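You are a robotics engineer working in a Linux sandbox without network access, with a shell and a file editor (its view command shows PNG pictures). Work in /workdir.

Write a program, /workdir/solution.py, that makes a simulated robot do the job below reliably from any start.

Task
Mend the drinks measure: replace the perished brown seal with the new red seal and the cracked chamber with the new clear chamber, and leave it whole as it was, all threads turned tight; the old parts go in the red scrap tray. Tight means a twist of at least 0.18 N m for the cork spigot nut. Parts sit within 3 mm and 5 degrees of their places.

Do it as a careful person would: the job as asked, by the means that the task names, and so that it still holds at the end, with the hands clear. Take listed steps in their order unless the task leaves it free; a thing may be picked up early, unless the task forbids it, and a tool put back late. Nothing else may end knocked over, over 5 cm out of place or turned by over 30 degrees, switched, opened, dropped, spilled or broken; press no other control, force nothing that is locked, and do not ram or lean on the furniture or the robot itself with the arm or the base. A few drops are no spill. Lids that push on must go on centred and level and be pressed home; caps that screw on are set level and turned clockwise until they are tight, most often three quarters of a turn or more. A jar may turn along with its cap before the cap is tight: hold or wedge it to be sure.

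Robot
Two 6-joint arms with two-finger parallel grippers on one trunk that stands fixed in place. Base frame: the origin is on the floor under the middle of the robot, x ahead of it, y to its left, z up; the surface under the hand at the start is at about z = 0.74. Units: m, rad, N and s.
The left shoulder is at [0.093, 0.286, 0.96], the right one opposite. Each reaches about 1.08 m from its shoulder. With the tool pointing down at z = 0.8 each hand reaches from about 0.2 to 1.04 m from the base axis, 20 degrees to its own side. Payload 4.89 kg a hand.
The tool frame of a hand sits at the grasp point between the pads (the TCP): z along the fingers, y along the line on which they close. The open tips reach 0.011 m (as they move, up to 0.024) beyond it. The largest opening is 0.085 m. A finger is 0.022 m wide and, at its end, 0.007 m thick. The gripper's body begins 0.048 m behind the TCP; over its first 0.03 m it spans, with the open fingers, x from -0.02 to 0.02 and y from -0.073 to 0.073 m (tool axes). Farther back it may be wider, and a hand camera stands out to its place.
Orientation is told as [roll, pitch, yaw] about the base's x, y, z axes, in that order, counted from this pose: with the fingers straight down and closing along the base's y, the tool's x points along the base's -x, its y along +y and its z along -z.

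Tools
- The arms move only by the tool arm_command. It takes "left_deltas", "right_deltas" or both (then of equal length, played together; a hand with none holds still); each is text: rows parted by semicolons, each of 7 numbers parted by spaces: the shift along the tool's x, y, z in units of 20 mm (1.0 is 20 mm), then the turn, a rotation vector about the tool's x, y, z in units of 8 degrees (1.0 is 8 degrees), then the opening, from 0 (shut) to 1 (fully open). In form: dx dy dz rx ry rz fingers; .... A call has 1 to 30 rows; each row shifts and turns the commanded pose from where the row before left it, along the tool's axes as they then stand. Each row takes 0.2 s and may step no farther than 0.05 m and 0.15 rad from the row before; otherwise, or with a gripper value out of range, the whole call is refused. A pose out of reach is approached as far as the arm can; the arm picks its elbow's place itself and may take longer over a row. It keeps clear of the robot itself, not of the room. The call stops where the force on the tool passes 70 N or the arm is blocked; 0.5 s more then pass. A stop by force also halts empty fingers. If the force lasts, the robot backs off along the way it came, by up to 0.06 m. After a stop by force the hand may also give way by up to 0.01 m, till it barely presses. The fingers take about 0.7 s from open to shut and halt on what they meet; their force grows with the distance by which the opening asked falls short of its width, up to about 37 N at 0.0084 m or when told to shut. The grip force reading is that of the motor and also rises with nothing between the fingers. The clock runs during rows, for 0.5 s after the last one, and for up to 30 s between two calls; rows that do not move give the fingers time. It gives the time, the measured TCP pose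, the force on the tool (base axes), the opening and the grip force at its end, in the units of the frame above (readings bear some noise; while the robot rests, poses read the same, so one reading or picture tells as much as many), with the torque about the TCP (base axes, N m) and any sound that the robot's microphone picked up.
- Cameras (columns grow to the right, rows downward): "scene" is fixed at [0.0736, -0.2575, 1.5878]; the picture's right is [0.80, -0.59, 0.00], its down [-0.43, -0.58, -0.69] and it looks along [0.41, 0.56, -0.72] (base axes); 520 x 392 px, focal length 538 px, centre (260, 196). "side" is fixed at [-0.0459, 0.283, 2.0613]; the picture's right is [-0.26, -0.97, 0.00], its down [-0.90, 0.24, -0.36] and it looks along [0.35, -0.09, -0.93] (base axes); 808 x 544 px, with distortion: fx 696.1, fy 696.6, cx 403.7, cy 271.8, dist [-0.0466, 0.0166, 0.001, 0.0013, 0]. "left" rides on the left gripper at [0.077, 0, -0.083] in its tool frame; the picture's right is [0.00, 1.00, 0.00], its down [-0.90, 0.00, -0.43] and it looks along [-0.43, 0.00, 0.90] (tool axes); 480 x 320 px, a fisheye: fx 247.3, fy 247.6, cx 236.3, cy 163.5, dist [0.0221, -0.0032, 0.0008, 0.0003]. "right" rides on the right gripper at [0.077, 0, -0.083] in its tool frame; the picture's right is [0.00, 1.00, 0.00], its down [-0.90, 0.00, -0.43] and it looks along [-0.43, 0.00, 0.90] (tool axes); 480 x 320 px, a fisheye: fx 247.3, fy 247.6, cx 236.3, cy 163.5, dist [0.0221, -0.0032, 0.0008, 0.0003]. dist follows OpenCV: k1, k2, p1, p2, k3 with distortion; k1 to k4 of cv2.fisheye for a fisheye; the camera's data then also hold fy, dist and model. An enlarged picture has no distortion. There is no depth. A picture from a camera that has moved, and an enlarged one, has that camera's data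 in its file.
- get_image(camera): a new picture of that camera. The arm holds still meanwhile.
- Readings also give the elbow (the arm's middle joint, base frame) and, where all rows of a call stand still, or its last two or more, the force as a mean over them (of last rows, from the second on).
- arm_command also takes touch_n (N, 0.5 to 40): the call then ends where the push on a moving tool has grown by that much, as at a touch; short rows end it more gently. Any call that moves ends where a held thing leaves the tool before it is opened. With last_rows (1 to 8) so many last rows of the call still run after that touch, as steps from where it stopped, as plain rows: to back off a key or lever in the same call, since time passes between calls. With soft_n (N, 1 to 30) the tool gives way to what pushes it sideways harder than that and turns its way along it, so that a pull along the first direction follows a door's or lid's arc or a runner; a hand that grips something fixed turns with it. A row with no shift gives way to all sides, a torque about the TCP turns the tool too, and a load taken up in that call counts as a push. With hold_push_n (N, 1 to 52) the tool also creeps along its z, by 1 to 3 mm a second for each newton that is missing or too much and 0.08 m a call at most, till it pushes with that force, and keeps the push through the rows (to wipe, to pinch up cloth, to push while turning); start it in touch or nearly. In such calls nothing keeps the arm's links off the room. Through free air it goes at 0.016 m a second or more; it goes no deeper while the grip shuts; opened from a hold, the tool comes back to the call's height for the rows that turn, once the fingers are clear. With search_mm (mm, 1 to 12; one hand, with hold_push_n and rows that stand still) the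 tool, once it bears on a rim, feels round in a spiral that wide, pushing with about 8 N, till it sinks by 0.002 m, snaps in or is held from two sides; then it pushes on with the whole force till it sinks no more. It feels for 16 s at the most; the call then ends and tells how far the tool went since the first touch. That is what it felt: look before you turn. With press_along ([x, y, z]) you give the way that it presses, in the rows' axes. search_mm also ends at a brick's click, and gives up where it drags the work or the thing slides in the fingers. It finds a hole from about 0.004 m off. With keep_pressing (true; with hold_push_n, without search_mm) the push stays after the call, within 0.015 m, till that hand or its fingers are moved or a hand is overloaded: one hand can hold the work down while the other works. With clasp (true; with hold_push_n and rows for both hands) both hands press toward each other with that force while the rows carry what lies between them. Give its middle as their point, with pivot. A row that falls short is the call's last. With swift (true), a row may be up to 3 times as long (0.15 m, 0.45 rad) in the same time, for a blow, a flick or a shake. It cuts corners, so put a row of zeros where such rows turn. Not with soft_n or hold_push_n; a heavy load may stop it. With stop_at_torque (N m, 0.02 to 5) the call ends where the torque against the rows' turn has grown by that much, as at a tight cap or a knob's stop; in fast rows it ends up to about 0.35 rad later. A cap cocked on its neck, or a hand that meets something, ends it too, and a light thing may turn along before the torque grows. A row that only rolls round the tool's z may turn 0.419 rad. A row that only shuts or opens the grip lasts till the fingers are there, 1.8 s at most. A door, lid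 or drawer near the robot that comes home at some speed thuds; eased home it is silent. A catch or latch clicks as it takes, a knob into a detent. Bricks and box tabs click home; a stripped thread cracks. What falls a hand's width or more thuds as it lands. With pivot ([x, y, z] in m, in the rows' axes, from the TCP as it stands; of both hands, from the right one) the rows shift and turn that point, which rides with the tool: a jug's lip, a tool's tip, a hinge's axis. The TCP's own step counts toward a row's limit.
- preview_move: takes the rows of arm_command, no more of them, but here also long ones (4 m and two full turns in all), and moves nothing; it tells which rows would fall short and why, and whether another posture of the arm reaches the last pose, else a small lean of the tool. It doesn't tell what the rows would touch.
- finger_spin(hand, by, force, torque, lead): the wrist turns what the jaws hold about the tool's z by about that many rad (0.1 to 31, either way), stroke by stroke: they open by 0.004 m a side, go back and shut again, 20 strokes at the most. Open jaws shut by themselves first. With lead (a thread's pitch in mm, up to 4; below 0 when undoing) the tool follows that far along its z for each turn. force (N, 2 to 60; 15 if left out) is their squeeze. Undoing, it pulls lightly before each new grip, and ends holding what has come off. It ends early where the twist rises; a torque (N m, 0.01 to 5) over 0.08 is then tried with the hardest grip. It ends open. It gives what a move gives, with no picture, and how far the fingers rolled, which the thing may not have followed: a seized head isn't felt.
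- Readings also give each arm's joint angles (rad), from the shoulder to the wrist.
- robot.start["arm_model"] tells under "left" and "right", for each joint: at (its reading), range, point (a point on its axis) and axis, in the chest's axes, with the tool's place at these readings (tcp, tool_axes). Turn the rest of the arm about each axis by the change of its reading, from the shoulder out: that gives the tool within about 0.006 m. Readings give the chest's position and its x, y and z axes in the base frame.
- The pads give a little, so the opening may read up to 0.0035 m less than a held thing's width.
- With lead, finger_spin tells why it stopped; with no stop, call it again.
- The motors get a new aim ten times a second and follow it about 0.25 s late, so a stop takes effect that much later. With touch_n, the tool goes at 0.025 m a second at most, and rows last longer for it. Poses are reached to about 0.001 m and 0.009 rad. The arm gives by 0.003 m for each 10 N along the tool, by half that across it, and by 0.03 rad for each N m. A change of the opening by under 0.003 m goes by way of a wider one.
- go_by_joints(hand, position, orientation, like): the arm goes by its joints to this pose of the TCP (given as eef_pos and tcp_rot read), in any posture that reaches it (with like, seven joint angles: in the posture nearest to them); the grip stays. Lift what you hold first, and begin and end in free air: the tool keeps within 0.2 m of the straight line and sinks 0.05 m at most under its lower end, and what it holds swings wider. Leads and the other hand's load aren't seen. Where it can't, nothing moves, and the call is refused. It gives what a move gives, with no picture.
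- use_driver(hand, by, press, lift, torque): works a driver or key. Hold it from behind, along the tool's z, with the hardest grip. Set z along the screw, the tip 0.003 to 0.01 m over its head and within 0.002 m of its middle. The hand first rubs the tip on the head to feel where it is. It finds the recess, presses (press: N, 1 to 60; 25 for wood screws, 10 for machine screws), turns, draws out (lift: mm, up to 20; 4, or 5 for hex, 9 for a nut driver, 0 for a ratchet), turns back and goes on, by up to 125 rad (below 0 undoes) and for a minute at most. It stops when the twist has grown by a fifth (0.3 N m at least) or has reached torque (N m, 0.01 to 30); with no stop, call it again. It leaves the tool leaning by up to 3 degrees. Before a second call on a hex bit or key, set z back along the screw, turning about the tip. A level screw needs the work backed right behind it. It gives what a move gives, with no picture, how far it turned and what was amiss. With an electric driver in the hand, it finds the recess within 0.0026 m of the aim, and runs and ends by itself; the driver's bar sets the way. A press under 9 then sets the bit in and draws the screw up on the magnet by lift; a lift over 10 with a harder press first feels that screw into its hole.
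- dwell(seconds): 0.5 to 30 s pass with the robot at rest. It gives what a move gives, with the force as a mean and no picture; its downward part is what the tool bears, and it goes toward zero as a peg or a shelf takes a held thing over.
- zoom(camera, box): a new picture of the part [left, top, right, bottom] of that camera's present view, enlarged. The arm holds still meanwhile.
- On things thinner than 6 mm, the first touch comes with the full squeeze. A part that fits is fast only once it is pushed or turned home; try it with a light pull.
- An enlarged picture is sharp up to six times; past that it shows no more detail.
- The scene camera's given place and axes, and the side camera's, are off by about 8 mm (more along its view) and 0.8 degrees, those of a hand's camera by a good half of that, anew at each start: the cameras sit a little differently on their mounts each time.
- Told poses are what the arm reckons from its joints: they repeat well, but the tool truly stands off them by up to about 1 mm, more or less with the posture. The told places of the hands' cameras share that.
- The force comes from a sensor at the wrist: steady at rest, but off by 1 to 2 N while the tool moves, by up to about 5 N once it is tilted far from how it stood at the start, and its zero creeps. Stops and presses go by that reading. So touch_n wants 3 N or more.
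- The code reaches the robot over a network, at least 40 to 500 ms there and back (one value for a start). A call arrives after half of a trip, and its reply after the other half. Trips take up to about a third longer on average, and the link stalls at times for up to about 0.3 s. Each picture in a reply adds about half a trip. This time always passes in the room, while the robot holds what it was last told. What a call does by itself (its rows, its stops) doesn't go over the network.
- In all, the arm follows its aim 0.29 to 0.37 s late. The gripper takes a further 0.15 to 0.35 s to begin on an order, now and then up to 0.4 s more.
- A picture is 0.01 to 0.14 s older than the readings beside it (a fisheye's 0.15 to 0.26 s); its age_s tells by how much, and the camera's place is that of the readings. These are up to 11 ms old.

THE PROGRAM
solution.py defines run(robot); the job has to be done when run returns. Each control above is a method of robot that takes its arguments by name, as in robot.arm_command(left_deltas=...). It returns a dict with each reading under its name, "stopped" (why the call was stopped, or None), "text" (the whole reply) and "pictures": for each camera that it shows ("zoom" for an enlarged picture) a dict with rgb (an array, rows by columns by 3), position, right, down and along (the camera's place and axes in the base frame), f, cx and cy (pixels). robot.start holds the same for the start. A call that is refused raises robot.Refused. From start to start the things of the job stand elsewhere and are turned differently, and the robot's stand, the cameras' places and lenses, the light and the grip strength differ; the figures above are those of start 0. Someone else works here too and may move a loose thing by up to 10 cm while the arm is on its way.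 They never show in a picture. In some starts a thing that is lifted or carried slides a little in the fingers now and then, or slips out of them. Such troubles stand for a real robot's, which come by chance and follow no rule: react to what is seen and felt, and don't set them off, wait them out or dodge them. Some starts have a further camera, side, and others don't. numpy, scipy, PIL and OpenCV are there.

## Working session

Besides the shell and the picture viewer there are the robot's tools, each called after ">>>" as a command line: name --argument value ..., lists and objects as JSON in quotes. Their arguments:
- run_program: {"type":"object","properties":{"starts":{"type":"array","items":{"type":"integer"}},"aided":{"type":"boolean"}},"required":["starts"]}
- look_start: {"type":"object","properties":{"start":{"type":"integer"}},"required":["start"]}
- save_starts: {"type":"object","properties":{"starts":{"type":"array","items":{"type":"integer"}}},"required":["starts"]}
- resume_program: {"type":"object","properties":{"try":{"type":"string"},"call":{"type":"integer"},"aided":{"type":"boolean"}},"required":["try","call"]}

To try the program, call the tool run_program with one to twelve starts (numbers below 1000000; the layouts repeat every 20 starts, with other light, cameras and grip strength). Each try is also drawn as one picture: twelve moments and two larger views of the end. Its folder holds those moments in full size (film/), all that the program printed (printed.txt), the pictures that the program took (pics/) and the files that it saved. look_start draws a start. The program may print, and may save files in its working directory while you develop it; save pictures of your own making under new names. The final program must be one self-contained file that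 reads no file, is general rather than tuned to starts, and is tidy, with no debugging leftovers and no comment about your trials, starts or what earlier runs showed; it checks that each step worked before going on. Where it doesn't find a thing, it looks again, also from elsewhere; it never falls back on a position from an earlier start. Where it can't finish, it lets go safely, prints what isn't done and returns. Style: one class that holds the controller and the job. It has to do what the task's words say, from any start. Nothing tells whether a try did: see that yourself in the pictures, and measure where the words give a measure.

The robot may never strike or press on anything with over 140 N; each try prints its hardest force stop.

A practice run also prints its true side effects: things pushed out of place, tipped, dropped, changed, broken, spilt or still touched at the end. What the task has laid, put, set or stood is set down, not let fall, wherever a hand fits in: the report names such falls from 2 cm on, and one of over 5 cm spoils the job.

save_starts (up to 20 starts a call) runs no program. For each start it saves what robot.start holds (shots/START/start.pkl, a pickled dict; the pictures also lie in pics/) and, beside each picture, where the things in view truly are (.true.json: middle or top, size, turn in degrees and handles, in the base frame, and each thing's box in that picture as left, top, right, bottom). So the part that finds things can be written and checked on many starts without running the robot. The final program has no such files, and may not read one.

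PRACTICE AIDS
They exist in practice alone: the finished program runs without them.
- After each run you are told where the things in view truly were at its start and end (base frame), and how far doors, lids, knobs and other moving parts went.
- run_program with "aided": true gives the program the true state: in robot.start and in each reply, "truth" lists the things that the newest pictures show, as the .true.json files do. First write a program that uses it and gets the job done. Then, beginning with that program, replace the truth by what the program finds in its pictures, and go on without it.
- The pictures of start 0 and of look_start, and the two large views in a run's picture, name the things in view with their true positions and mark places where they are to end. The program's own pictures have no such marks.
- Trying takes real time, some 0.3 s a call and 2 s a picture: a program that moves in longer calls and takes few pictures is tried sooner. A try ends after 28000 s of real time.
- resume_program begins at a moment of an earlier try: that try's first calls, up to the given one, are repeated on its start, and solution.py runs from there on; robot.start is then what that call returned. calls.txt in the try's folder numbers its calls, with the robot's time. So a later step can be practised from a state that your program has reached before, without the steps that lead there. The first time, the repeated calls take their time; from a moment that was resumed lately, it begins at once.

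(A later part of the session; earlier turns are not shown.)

>>> run_program --starts '[24,32,45,38,29,35]' --aided true

```text
start 24: the program ran to its end; ended at 2058 s after 1049 calls; force stops 0; side effects: none; picture: runs/030_start24/film.png
truly, at the start (base frame, m): new red seal middle [0.326, 0.158, 0.747], turned -62.0 degrees; new clear chamber middle [0.445, 0.027, 0.764], turned -134.0 degrees; chrome chamber top middle [0.452, 0.16, 0.863], turned -90.0 degrees; cork spigot nut middle [0.452, 0.16, 0.891], turned -90.0 degrees; perished brown seal middle [0.452, 0.16, 0.813], turned -90.0 degrees; cracked chamber middle [0.452, 0.16, 0.838], turned -90.0 degrees; red scrap tray top [0.419, 0.351, 0.744], turned -70.0 degrees; red scrap tray middle [0.419, 0.351, 0.752], turned -70.0 degrees; yellow cup peg middle [0.302, -0.113, 0.774], turned -90.0 degrees; yellow cup peg middle [0.302, -0.145, 0.774], turned -90.0 degrees; yellow cup peg middle [0.302, -0.177, 0.774], turned -90.0 degrees; black thumb nut middle [0.402, -0.1, 0.747], turned -90.0 degrees
truly, at the end (base frame, m): new red seal middle [0.352, 0.162, 0.747], turned 4.0 degrees; new clear chamber middle [0.28, 0.085, 0.764], turned -151.0 degrees; chrome chamber top middle [0.312, 0.237, 0.747], turned 103.0 degrees; cork spigot nut middle [0.367, 0.075, 0.76], turned 167.0 degrees; perished brown seal middle [0.39, 0.345, 0.751], turned -101.0 degrees; cracked chamber middle [0.445, 0.365, 0.768], turned -63.0 degrees; red scrap tray top [0.417, 0.355, 0.744], turned -69.0 degrees; yellow cup peg middle [0.302, -0.113, 0.774], turned -90.0 degrees; black thumb nut middle [0.402, -0.1, 0.747], turned -90.0 degrees; yellow cup peg middle [0.302, -0.145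, 0.774], turned -90.0 degrees; black thumb nut middle [0.402, -0.152, 0.747], turned -90.0 degrees; small wooden peg block middle [0.302, -0.145, 0.747], turned -90.0 degrees; yellow cup peg middle [0.302, -0.177, 0.774], turned -90.0 degrees; black thumb nut middle [0.402, -0.204, 0.747], turned -90.0 degrees; red scrap tray middle [0.417, 0.355, 0.752], turned -69.0 degrees; blue trolley deck middle [0.507, -0.18, 0.752], turned -93.0 degrees
gym recovered 8
sim 2057.4 real 3366 cpu 426

start 32: the program ran to its end; ended at 1781 s after 985 calls; force stops 0; side effects: none; picture: runs/030_start32/film.png
truly, at the start (base frame, m): new red seal middle [0.289, 0.082, 0.747], turned -139.0 degrees; new clear chamber middle [0.381, 0.059, 0.764], turned 147.0 degrees; chrome chamber top middle [0.452, 0.16, 0.863], turned -90.0 degrees; cork spigot nut middle [0.452, 0.16, 0.891], turned -90.0 degrees; perished brown seal middle [0.452, 0.16, 0.813], turned -90.0 degrees; cracked chamber middle [0.452, 0.16, 0.838], turned -90.0 degrees; red scrap tray top [0.442, 0.353, 0.744], turned -74.0 degrees; red scrap tray middle [0.442, 0.353, 0.752], turned -74.0 degrees; measure leaflet middle [0.67, 0.221, 0.873], turned -86.0 degrees; yellow cup peg middle [0.302, -0.113, 0.774], turned -90.0 degrees; yellow cup peg middle [0.302, -0.145, 0.774], turned -90.0 degrees
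truly, at the end (base frame, m): new red seal middle [0.285, 0.113, 0.747], turned 95.0 degrees; new clear chamber middle [0.362, 0.067, 0.764], turned -79.0 degrees; chrome chamber top middle [0.34, 0.23, 0.747], turned -119.0 degrees; cork spigot nut middle [0.358, 0.147, 0.76], turned 171.0 degrees; perished brown seal middle [0.417, 0.336, 0.751], turned -13.0 degrees; cracked chamber middle [0.467, 0.37, 0.768], turned -109.0 degrees; red scrap tray top [0.442, 0.354, 0.744], turned -74.0 degrees; red scrap tray middle [0.442, 0.354, 0.752], turned -74.0 degrees; yellow cup peg middle [0.302, -0.113, 0.774], turned -90.0 degrees; black thumb nut middle [0.402, -0.1, 0.747], turned -90.0 degrees; yellow cup peg middle [0.302, -0.145, 0.774], turned -90.0 degrees; measure leaflet middle [0.688, 0.215, 0.873], turned -81.0 degrees; small wooden peg block middle [0.302, -0.145, 0.747], turned -90.0 degrees; black thumb nut middle [0.402, -0.152, 0.747], turned -90.0 degrees; yellow cup peg middle [0.302, -0.177, 0.774], turned -90.0 degrees; black thumb nut middle [0.402, -0.204, 0.747], turned -90.0 degrees
gym recovered 8
sim 1780.7 real 2722 cpu 173

start 45: the program ran to its end; ended at 1740 s after 955 calls; force stops 0; side effects: none; picture: runs/030_start45/film.png
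truly, at the start (base frame, m): new red seal middle [0.486, 0.057, 0.747], turned 144.0 degrees; new clear chamber middle [0.624, 0.132, 0.764], turned -144.0 degrees; chrome chamber top middle [0.552, 0.21, 0.863], turned -90.0 degrees; cork spigot nut middle [0.552, 0.21, 0.891], turned -90.0 degrees; perished brown seal middle [0.552, 0.21, 0.813], turned -90.0 degrees; cracked chamber middle [0.552, 0.21, 0.838], turned -90.0 degrees; red scrap tray top [0.522, 0.381, 0.744], turned -101.0 degrees; yellow cup peg middle [0.402, -0.063, 0.774], turned -90.0 degrees; yellow cup peg middle [0.402, -0.095, 0.774], turned -90.0 degrees; yellow cup peg middle [0.402, -0.127, 0.774], turned -90.0 degrees; black thumb nut middle [0.502, -0.05, 0.747], turned -90.0 degrees; red scrap tray middle [0.522, 0.381, 0.752], turned -101.0 degrees; black thumb nut middle [0.502, -0.102, 0.747], turned -90.0 degrees; small wooden peg block middle [0.402, -0.095, 0.747], turned -90.0 degrees; black thumb nut middle [0.502, -0.154, 0.747], turned -90.0 degrees; blue trolley deck middle [0.607, -0.13, 0.752], turned -93.0 degrees
truly, at the end (base frame, m): new red seal middle [0.514, 0.088, 0.747], turned 170.0 degrees; new clear chamber middle [0.41, 0.285, 0.764], turned -130.0 degrees; chrome chamber top middle [0.442, 0.137, 0.747], turned 58.0 degrees; cork spigot nut middle [0.459, 0.218, 0.76], turned -37.0 degrees; perished brown seal middle [0.444, 0.412, 0.751], turned -81.0 degrees; cracked chamber middle [0.485, 0.397, 0.768], turned -99.0 degrees; red scrap tray top [0.465, 0.39, 0.744], turned -109.0 degrees; red scrap tray middle [0.465, 0.39, 0.752], turned -109.0 degrees; measure leaflet middle [0.77, 0.21, 0.873], turned -90.0 degrees; yellow cup peg middle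 [0.402, -0.063, 0.774], turned -90.0 degrees; black thumb nut middle [0.502, -0.05, 0.747], turned -90.0 degrees; yellow cup peg middle [0.402, -0.095, 0.774], turned -90.0 degrees; small wooden peg block middle [0.402, -0.095, 0.747], turned -90.0 degrees; black thumb nut middle [0.502, -0.102, 0.747], turned -90.0 degrees; yellow cup peg middle [0.402, -0.127, 0.774], turned -90.0 degrees; black axle plate middle [0.522, -0.345, 0.768], turned -90.0 degrees
FAILED t=1634 cracked chamber move lost; truly ([0.485, 0.397, 0.768], 0)
gym recovered 7
sim 1739.9 real 2911 cpu 437

start 38: the program ran to its end; ended at 1704 s after 953 calls; force stops 0; side effects: none; picture: runs/030_start38/film.png
truly, at the start (base frame, m): new red seal middle [0.354, -0.005, 0.747], turned -65.0 degrees; new clear chamber middle [0.6, 0.195, 0.764], turned -110.0 degrees; chrome chamber top middle [0.502, 0.16, 0.863], turned -90.0 degrees; cork spigot nut middle [0.502, 0.16, 0.891], turned -90.0 degrees; perished brown seal middle [0.502, 0.16, 0.813], turned -90.0 degrees; cracked chamber middle [0.502, 0.16, 0.838], turned -90.0 degrees; red scrap tray top [0.541, 0.33, 0.744], turned -127.0 degrees; blue trolley deck middle [0.557, -0.18, 0.752], turned -93.0 degrees; black thumb nut middle [0.452, -0.1, 0.747], turned -90.0 degrees; black thumb nut middle [0.452, -0.152, 0.747], turned -90.0 degrees; yellow cup peg middle [0.352, -0.113, 0.774], turned -90.0 degrees; black thumb nut middle [0.452, -0.204, 0.747], turned -90.0 degrees; yellow cup peg middle [0.352, -0.145, 0.774], turned -90.0 degrees; yellow cup peg middle [0.352, -0.177, 0.774], turned -90.0 degrees; black thumb nut middle [0.452, -0.256, 0.747], turned -90.0 degrees; small wooden peg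 block middle [0.352, -0.145, 0.747], turned -90.0 degrees
truly, at the end (base frame, m): new red seal middle [0.367, 0.072, 0.747], turned -20.0 degrees; new clear chamber middle [0.399, 0.149, 0.764], turned -121.0 degrees; chrome chamber top middle [0.412, 0.237, 0.747], turned -102.0 degrees; cork spigot nut middle [0.452, 0.041, 0.76], turned 106.0 degrees; perished brown seal middle [0.519, 0.366, 0.751], turned 153.0 degrees; cracked chamber middle [0.558, 0.312, 0.768], turned -85.0 degrees; red scrap tray top [0.538, 0.337, 0.744], turned -125.0 degrees; red scrap tray middle [0.538, 0.337, 0.752], turned -125.0 degrees; measure leaflet middle [0.808, 0.257, 0.873], turned -98.0 degrees; trolley leaflet middle [0.766, -0.395, 0.873], turned -90.0 degrees; black axle plate middle [0.472, -0.395, 0.768], turned -90.0 degrees; black thumb nut middle [0.452, -0.256, 0.747], turned -90.0 degrees; blue trolley deck middle [0.557, -0.18, 0.752], turned -93.0 degrees; black thumb nut middle [0.452, -0.204, 0.747], turned -90.0 degrees; cork cup pad middle [0.352, -0.27, 0.748], turned -90.0 degrees; black thumb nut middle [0.452, -0.152, 0.747], turned -90.0 degrees
FAILED t=836 cork spigot nut drop the cork spigot nut could not be moved
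gym recovered 5
sim 1703.5 real 2856 cpu 325

start 29: the program ran to its end; ended at 1541 s after 950 calls; force stops 0; side effects: none; picture: runs/030_start29/film.png
truly, at the start (base frame, m): new red seal middle [0.47, -0.033, 0.747], turned 170.0 degrees; new clear chamber middle [0.559, 0.034, 0.764], turned 147.0 degrees; chrome chamber top middle [0.502, 0.16, 0.863], turned -90.0 degrees; cork spigot nut middle [0.502, 0.16, 0.891], turned -90.0 degrees; perished brown seal middle [0.502, 0.16, 0.813], turned -90.0 degrees; cracked chamber middle [0.502, 0.16, 0.838], turned -90.0 degrees; red scrap tray top [0.505, 0.322, 0.744], turned -65.0 degrees; red scrap tray middle [0.505, 0.322, 0.752], turned -65.0 degrees; blue trolley deck middle [0.557, -0.18, 0.752], turned -93.0 degrees; black thumb nut middle [0.452, -0.1, 0.747], turned -90.0 degrees; black thumb nut middle [0.452, -0.152, 0.747], turned -90.0 degrees; yellow cup peg middle [0.352, -0.113, 0.774], turned -90.0 degrees; black thumb nut middle [0.452, -0.204, 0.747], turned -90.0 degrees; yellow cup peg middle [0.352, -0.145, 0.774], turned -90.0 degrees; yellow cup peg middle [0.352, -0.177, 0.774], turned -90.0 degrees; black thumb nut middle [0.452, -0.256, 0.747], turned -90.0 degrees
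truly, at the end (base frame, m): new red seal middle [0.337, 0.13, 0.747], turned 166.0 degrees; new clear chamber middle [0.385, 0.248, 0.764], turned -153.0 degrees; chrome chamber top middle [0.418, 0.086, 0.747], turned -103.0 degrees; cork spigot nut middle [0.41, 0.171, 0.76], turned -129.0 degrees; perished brown seal middle [0.484, 0.314, 0.751], turned -97.0 degrees; cracked chamber middle [0.54, 0.34, 0.766], turned -90.0 degrees; red scrap tray top [0.512, 0.326, 0.744], turned -64.0 degrees; red scrap tray middle [0.512, 0.326, 0.752], turned -64.0 degrees; yellow cup peg middle [0.352, -0.113, 0.774], turned -90.0 degrees; black thumb nut middle [0.452, -0.1, 0.747], turned -90.0 degrees; yellow cup peg middle [0.352, -0.145, 0.774], turned -90.0 degrees; small wooden peg block middle [0.352, -0.145, 0.747], turned -90.0 degrees; black thumb nut middle [0.452, -0.152, 0.747], turned -90.0 degrees; trolley leaflet middle [0.766, -0.395, 0.873], turned -90.0 degrees; measure leaflet middle [0.783, 0.125, 0.873], turned -102.0 degrees; yellow cup peg middle [0.352, -0.177, 0.774], turned -90.0 degrees
gym recovered 8
sim 1540.6 real 2576 cpu 202

start 35: the program ran to its end; ended at 1704 s after 875 calls; force stops 0; side effects: none; picture: runs/030_start35/film.png
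truly, at the start (base frame, m): new red seal middle [0.383, 0.018, 0.747], turned 84.0 degrees; new clear chamber middle [0.578, 0.085, 0.764], turned -10.0 degrees; chrome chamber top middle [0.502, 0.16, 0.863], turned -90.0 degrees; cork spigot nut middle [0.502, 0.16, 0.891], turned -90.0 degrees; perished brown seal middle [0.502, 0.16, 0.813], turned -90.0 degrees; cracked chamber middle [0.502, 0.16, 0.838], turned -90.0 degrees; red scrap tray top [0.432, 0.349, 0.744], turned -107.0 degrees; blue trolley deck middle [0.557, -0.18, 0.752], turned -93.0 degrees; black thumb nut middle [0.452, -0.1, 0.747], turned -90.0 degrees; red scrap tray middle [0.432, 0.349, 0.752], turned -107.0 degrees; black thumb nut middle [0.452, -0.152, 0.747], turned -90.0 degrees; yellow cup peg middle [0.352, -0.113, 0.774], turned -90.0 degrees; yellow cup peg middle [0.352, -0.145, 0.774], turned -90.0 degrees; black thumb nut middle [0.452, -0.204, 0.747], turned -90.0 degrees; yellow cup peg middle [0.352, -0.177, 0.774], turned -90.0 degrees; measure leaflet middle [0.772, 0.286, 0.873], turned -76.0 degrees
truly, at the end (base frame, m): new red seal middle [0.376, 0.035, 0.747], turned 157.0 degrees; new clear chamber middle [0.465, 0.037, 0.764], turned -63.0 degrees; chrome chamber top middle [0.395, 0.233, 0.747], turned -140.0 degrees; cork spigot nut middle [0.409, 0.15, 0.76], turned -44.0 degrees; perished brown seal middle [0.405, 0.367, 0.751], turned 136.0 degrees; cracked chamber middle [0.461, 0.337, 0.766], turned -90.0 degrees; red scrap tray top [0.432, 0.349, 0.744], turned -107.0 degrees; red scrap tray middle [0.432, 0.349, 0.752], turned -107.0 degrees; yellow cup peg middle [0.352, -0.113, 0.774], turned -90.0 degrees; black thumb nut middle [0.452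, -0.1, 0.747], turned -90.0 degrees; yellow cup peg middle [0.352, -0.145, 0.774], turned -90.0 degrees; trolley leaflet middle [0.766, -0.395, 0.873], turned -90.0 degrees; small wooden peg block middle [0.352, -0.145, 0.747], turned -90.0 degrees; black thumb nut middle [0.452, -0.152, 0.747], turned -90.0 degrees; yellow cup peg middle [0.352, -0.177, 0.774], turned -90.0 degrees; black axle plate middle [0.472, -0.395, 0.768], turned -90.0 degrees
gym recovered 8
sim 1703.4 real 2677 cpu 180
```

```bash
cd /workdir; ls; ls runs | tail -30; wc -l main.py; sed -n 1,330p main.py
```

```text
dev
main.py
pics
runs
shots
solution.py
start0
023_start32
023_start33
023_start36
024_start21
024_start24
024_start26
024_start32
024_start33
025_start24
026_start24
027_start26
028_start26
029_start37
029_start38
029_start39
029_start40
029_start41
029_start42
029_start43
029_start44
029_start45
029_start46
029_start47
029_start48
030_start24
030_start29
030_start32
030_start35
030_start38
030_start45
1127 main.py
"""Mends the drinks measure with the left hand.

Its parts are solids of revolution. They are found by fitting their outlines to
the edges in enlarged pictures of the hand camera, which is first calibrated on
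the measure itself. Each move of a part is checked by touch and by sight, and is
done again from wherever the part turns out to be.

Lengths are in metres, those of the shapes in millimetres. A hand pose is the
array (x, y, z, roll, pitch, yaw).
"""
import itertools
from collections import namedtuple

import cv2
import numpy as np
from scipy.optimize import least_squares
from scipy.spatial.transform import Rotation

# profile: corners (radius, height) from the foot up; rings: circles that show as edges;
# rests: tilts in degrees at which it may lie; hold: height at which the pads take it.
Shape = namedtuple('Shape', 'profile rings rests hold clear')
# seat: height of its foot over the table in the whole measure; tint: colour against the table's;
# share: how much of it shows that colour at least; sure: outline score from which it counts as found.
Part = namedtuple('Part', 'name shape seat tint share sure')
Pose = namedtuple('Pose', 'middle axis')
Tray = namedtuple('Tray', 'middle yaw')

SEAL = Shape(((22, 0), (22, 7.4), (17.7, 8), (17.7, 12.7), (16.4, 14)),
             ((22, 0.6), (22, 7.4), (17.7, 12.7), (16.4, 14), (4.4, 13.1), (4.4, 0.9)),
             (0, 20, 160, 180), 4, False)
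TUBE = Shape(((22, 0), (22, 48)),
             ((22, 0.3), (18, 0.5), (22.2, 12), (22.2, 36), (22, 47.7), (18, 47.5)),
             (0, 90, 180), 27, True)
LID = Shape(((16.4, 0), (17.7, 1.3), (17.7, 6), (23, 6.4), (23, 14), (22.3, 15)),
            ((16.4, 0), (17.7, 1.3), (4.5, 1), (23, 6.4), (23, 13.9), (22.3, 15), (4.5, 13.8), (5.3, 15)),
            (0, 20, 160, 180), 14.5, False)
SPIGOT = Shape(((14, 0), (14, 13.5), (10.6, 14.1), (8.5, 40.1), (7.5, 41)),
               ((14, 0.8), (13.7, 13.5), (10.6, 14.2), (8.5, 40.1), (2.9, 41.1)),
               (0, 100, 180), 7, False)
CROWN = Shape(((23, 0), (23, 8), (14, 9), (14, 22.5), (10.6, 23.1), (8.5, 49.1), (7.5, 50)),
              ((23, 7.9), (22.3, 9), (14, 9.8), (13.7, 22.5), (10.6, 23.2), (8.5, 49.1), (2.9, 50.1)),
              (0,), 0, False)

HEAD = Part('head of the measure', CROWN, 0.122, (0.21, -0.24), 0.12, 0.45)
NUT = Part('cork spigot nut', SPIGOT, 0.131, (0.21, -0.24), 0.12, 0.42)
TOP = Part('chrome top', LID, 0.116, (-0.06, 0.16), 0.15, 0.48)
OLD_CHAMBER = Part('cracked chamber', TUBE, 0.074, (0.05, -0.15), 0.45, 0.35)
OLD_SEAL = Part('perished seal', SEAL, 0.066, (0.11, -0.06), 0.4, 0.35)
NEW_SEAL = Part('new seal', SEAL, 0.066, (0.9, -0.08), 0.4, 0.42)
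NEW_CHAMBER = Part('new chamber', TUBE, 0.074, (-0.09, 0.13), 0.45, 0.36)
SCRAP = (OLD_CHAMBER, OLD_SEAL)

TABLE_GUESS = 0.74
ROD_TIP = 0.1386
THREAD_START = 0.137
LEAD = 0.00125
TIGHT, VERY_TIGHT = 0.23, 0.34        # N m, both over the twist that is asked for
TRAY_SIZE = np.array([0.15, 0.115])
TRAY_FLOOR, TRAY_RIM = 0.004, 0.024
HOVER, SURVEY = 0.205, 0.34           # heights of the hand over the table
FAINT, STRIKING = 0.3, 0.55           # outline scores: enough where a part is expected, beyond doubt
FULL_GAP, FINGER_REACH = 0.085, 0.0232
WRIST_RANGE = 2.8
NUDGE = 0.05
STIFFNESS = np.array([6700, 6700, 3300])  # N/m

UP = np.array([0.0, 0.0, 1.0])
RISE = np.eye(6)[2]
STILL = (np.zeros(3), np.zeros(3))
SHIFTS = np.eye(6)[:3]
BALL = 0.05 * np.array(list(itertools.product((-1, 0, 1), repeat=3)))
BINS = 10
CELL = 0.0025
GRID = np.stack(np.meshgrid(np.arange(0.1, 0.9, CELL), np.arange(-0.4, 0.8, CELL), indexing='ij'), -1)


# ---------------------------------------------------------------- geometry

def norm(vectors):
    return np.linalg.norm(vectors, axis=-1)


def unit(vectors):
    return vectors / (norm(vectors)[..., None] + 1e-12)


def wrap(angle, period=2 * np.pi):
    return (angle + period / 2) % period - period / 2


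def heading(yaw):
    return np.array([np.cos(yaw), np.sin(yaw), 0.0])


def hand_pose(position, yaw=0.0, pitch=0.0):
    return np.array([*position, 0.0, pitch, yaw])


def tool_axes(hand):
    return Rotation.from_euler('xyz', hand[..., 3:]).as_matrix() @ np.diag([-1.0, 1.0, -1.0])


def axes_about(axis):
    side = unit(np.cross(axis, np.eye(3)[np.abs(axis).argmin()]))
    return np.array([side, np.cross(axis, side), axis])


def height(shape):
    return shape.profile[-1][1] / 1000


def width(shape):
    return max(radius for radius, _ in shape.profile) / 500


def finger_reach(shape):
    """How far the fingers end beyond the TCP when they grip a shape."""
    return FINGER_REACH + (0.036 - width(shape)) * 0.11


def depth(shape, axis):
    """How far the lowest point of a shape lies under its middle."""
    radius, level = np.array(shape.profile).T / 1000
    return np.max(radius * norm(axis[:2]) - (level - height(shape) / 2) * axis[2])


def resting(shape, spot, floor, axis=UP):
    return Pose(np.array([*spot[:2], floor + depth(shape, axis)]), axis)


def propped(shape, pose):
    """Whether a shape can only lie like this by leaning on something."""
    return np.abs(np.degrees(np.arccos(np.clip(pose.axis[2], -1, 1))) - shape.rests).min() > 12


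def axes_at(tilts):
    """Directions all round, at these tilts in degrees."""
    return [np.cos(tilt) * UP + np.sin(tilt) * heading(yaw) for tilt in np.radians(tilts)
            for yaw in np.linspace(0, 2 * np.pi, 1 + int(26 * np.sin(tilt)), endpoint=False)]


def tray_distance(tray, points):
    """How far points lie outside the tray's outline; below zero inside it."""
    axes = np.array([heading(tray.yaw), heading(tray.yaw + np.pi / 2)])[:, :2]
    return (np.abs((points[..., :2] - tray.middle) @ axes.T) - TRAY_SIZE / 2).max(-1)


def hand_points(gap):
    """Points that fill the fingers as they shut, the gripper, its camera and the wrist, in tool axes."""
    inner = gap / 2
    boxes = [(-0.011, 0.011, inner - 0.005, inner + 0.007, 0.015, FINGER_REACH - 0.001),
             (-0.011, 0.011, inner, inner + 0.0135, -0.02, 0.015),
             (-0.018, 0.018, inner, inner + 0.031, -0.048, -0.022),
             (-0.02, 0.02, 0, 0.07, -0.078, -0.048),
             (-0.037, 0.037, 0, 0.037, -0.15, -0.078),
             (-0.056, 0.095, 0, 0.014, -0.11, -0.078),
             (-0.05, 0.05, 0, 0.05, -0.28, -0.15)]
    points = []
    for box in boxes:
        spacing = 0.008 if box[4] > -0.12 else 0.018
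        sides = [np.linspace(a, b, 2 + int((b - a) / spacing)) for a, b in np.reshape(box, (3, 2))]
        points += itertools.product(*sides)
    return np.vstack([points, np.multiply(points, [1, -1, 1])])


def disc(radius):
    return cv2.getStructuringElement(cv2.MORPH_ELLIPSE, (2 * radius + 1, 2 * radius + 1))


def inset(region):
    """How far each cell of the grid lies inside a region."""
    return cv2.distanceTransform(region.astype(np.uint8), cv2.DIST_L2, 3) * CELL


def on_grid(layer, points):
    cells = np.rint((points[..., :2] - GRID[0, 0]) / CELL).astype(int)
    return layer[cells[..., 0].clip(0, layer.shape[0] - 1), cells[..., 1].clip(0, layer.shape[1] - 1)]


# ---------------------------------------------------------------- pictures

def make_view(picture, hand, mount):
    """A picture with its camera's place, from the hand pose and the mount (place, turn in tool axes)."""
    axes = tool_axes(hand)
    return dict(picture, hand=hand, eye=hand[:3] + axes @ mount[:3],
                axes=(axes @ Rotation.from_rotvec(mount[3:]).as_matrix()).T, fields={})


def project(view, points):
    local = (points - view['eye']) @ view['axes'].T
    flat = local[..., :2] / np.maximum(local[..., 2:], 1e-3)
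    if view.get('model') == 'fisheye':
        angle = np.arctan(norm(flat))[..., None]
        flat = unit(flat) * angle * np.polyval([*view['dist'][::-1], 1], angle ** 2)
    return flat * view['f'] + [view['cx'], view['cy']]


def sample(image, view, points):
    """The image's values at rows of points; zero outside it."""
    return cv2.remap(image, project(view, points).astype(np.float32), None, cv2.INTER_LINEAR)


def log_colours(view, blur):
    return np.log(cv2.GaussianBlur(view['rgb'].astype(np.float32), (0, 0), blur) + 6)


def hues(view):
    """Red against green, blue against green, and brightness."""
    if 'hues' not in view['fields']:
        red, green, blue = cv2.split(log_colours(view, 1.5))
        view['fields']['hues'] = np.dstack([red - green, blue - green, green])
    return view['fields']['hues']


def edge_field(view, blur):
    """Strength and direction of the edges, as vectors at twice their angle."""
    fields, blur = view['fields'], round(max(blur, 0.8), 1)
    if 'sharp' not in fields:
        colours = log_colours(view, 1.0)
        grey = colours.mean(2, keepdims=True)
        image = grey + 4 * cv2.GaussianBlur(colours - grey, (0, 0), 1.0)
        dx, dy = cv2.Sobel(image, -1, 1, 0), cv2.Sobel(image, -1, 0, 1)
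        edges = np.dstack([(dy * dy - dx * dx).sum(2), (-2 * dx * dy).sum(2)])
        strength = norm(edges) + 3 * np.median(norm(edges)) + 1e-5
        fields['sharp'] = edges / np.sqrt(strength * cv2.dilate(strength, np.ones((7, 7))))[..., None]
    if blur not in fields:
        fields[blur] = cv2.GaussianBlur(fields['sharp'], (0, 0), blur) * np.float32(np.hypot(1, blur / 1.5))
    return fields[blur]


def spread_field(view, reach):
    """For each of some directions, how strongly an edge runs that way within reach; one map under another."""
    fields, reach = view['fields'], max(round(reach), 1)
    if ('spread', reach) not in fields:
        maps = [cv2.dilate(edge_field(view, 0) @ np.float32(heading(angle)[:2]), disc(reach))
                for angle in np.linspace(0, 2 * np.pi, BINS, endpoint=False)]
        maps = np.array([cv2.GaussianBlur(layer, (0, 0), reach / 2) for layer in maps])
        fields['spread', reach] = np.vstack(maps - maps.mean(0) / 2)
    return fields['spread', reach]


def outline(shape, pose, eye):
    """Points and tangents of the edges that the eye sees, counted from the shape's middle."""
    axes, half = axes_about(pose.axis), UP * height(shape) * 500
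    eye = axes @ (eye - pose.middle) * 1000 + half
    points, tangents = [], []
    for radius, level in shape.rings:
        angles = np.linspace(0, 2 * np.pi, int(8 + 2.5 * radius), endpoint=False)
        points.append(np.c_[radius * np.cos(angles), radius * np.sin(angles), np.full_like(angles, level)])
        tangents.append(np.c_[-np.sin(angles), np.cos(angles), np.zeros_like(angles)])
    for (r0, z0), (r1, z1) in zip(shape.profile, shape.profile[1:]):
        slope = (r1 - r0) / (z1 - z0)
        graze = (r0 + slope * (eye[2] - z0)) / (norm(eye[:2]) + 1e-9)
        if z1 - z0 > 4 and abs(graze) < 1:
            for side in (-1, 1):
                out = heading(np.arctan2(eye[1], eye[0]) + side * np.arccos(graze))
                levels = np.arange(1.5, z1 - z0 - 1, 3)[:, None]
                points.append((r0 + slope * levels) * out + (z0 + levels) * UP)
                tangents.append(np.tile(slope * out + UP, (len(levels), 1)))
    points, tangents = np.vstack(points), np.vstack(tangents)
    if not shape.clear:
        rays = points[:, None] + unit(eye - points)[:, None] * np.geomspace(1.3, 70, 24)[:, None]
        radii, levels = np.transpose(shape.profile)
        hidden = (norm(rays[..., :2]) < np.interp(rays[..., 2], levels, radii, 0, 0) - 0.25).any(1)
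        points, tangents = points[~hidden], tangents[~hidden]
    return (points - half) @ axes / 1000, tangents @ axes / 1000


def imaged(view, shape, pose):
    """An outline's points, twice its direction in the picture at each, and the pixels to a metre there."""
    points, tangents = outline(shape, pose, view['eye'])
    du, dv = (project(view, pose.middle + points + tangents) - project(view, pose.middle + points)).T
    return points, 2 * np.arctan2(dv, du), view['f'] / norm(pose.middle - view['eye'])


def match(views, shape, pose, moves, blur):
    """How well the outline lies on edges after each small move (shift, turn) of the pose."""
    total = 0
    for view in views:
        points, angles, scale = imaged(view, shape, pose)
        moved = pose.middle + points + moves[:, None, :3] + np.cross(moves[:, None, 3:], points)
        edges = sample(edge_field(view, blur * scale), view, moved)
        total += (edges[..., 0] @ np.cos(angles) + edges[..., 1] @ np.sin(angles)) / len(points)
    return total / len(views)


def sweep(views, shape, pose, reach, step, directions=np.eye(3)[:2]):
    """The best (rough score, pose) on a lattice of shifts round a pose."""
    ticks = np.arange(-reach, reach + step / 2, step)
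    middles = pose.middle + np.array(list(itertools.product(ticks, repeat=len(directions)))) @ directions
    scores = 0
    for view in views:
        points, angles, scale = imaged(view, shape, pose)
        pixels, rows = project(view, middles[:, None] + points), len(view['rgb'])
        maps = np.rint(angles * BINS / (2 * np.pi)) % BINS
        pixels[..., 1] = np.where(np.abs(pixels[..., 1] - rows / 2) < rows / 2 - 1, pixels[..., 1] + maps * rows, -9)
        field = spread_field(view, 0.6 * step * scale)
        scores += cv2.remap(field, pixels.astype(np.float32), None, cv2.INTER_NEAREST).mean(1)
    return scores.max(), Pose(middles[scores.argmax()], pose.axis)


def refine(views, shape, pose, turns=(), shifts=SHIFTS):
    """Climbs to the best (score, pose) nearby; the pose may turn about the given axes."""
    directions = np.vstack([shifts, *[np.r_[0, 0, 0, 35 * axis] for axis in turns]])
    moves = np.array(list(itertools.product((0, -1, 1), repeat=len(directions)))) @ directions
    for step in (0.0015, 0.0007, 0.0003, 0.0001):
        for _ in range(8):
            scores = match(views, shape, pose, moves * step, max(0.7 * step, 0.0003))
            best = moves[scores.argmax()] * step
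            if not best.any():
                break
            pose = Pose(pose.middle + best[:3], unit(pose.axis + np.cross(best[3:], pose.axis)))
    return scores.max(), pose


def ranked(fits):
    return sorted(fits, key=lambda fit: -fit[0])


class MeasureMender:
    """Controls the left arm and does the job.

    RuntimeError stands for a mishap after which a step is tried again,
    LookupError for a thing that is nowhere to be seen.
    """

    def __init__(self, robot):
        self.robot = robot
        self.reading = robot.dwell(seconds=0.5)
        self.aim = self.hand()
```

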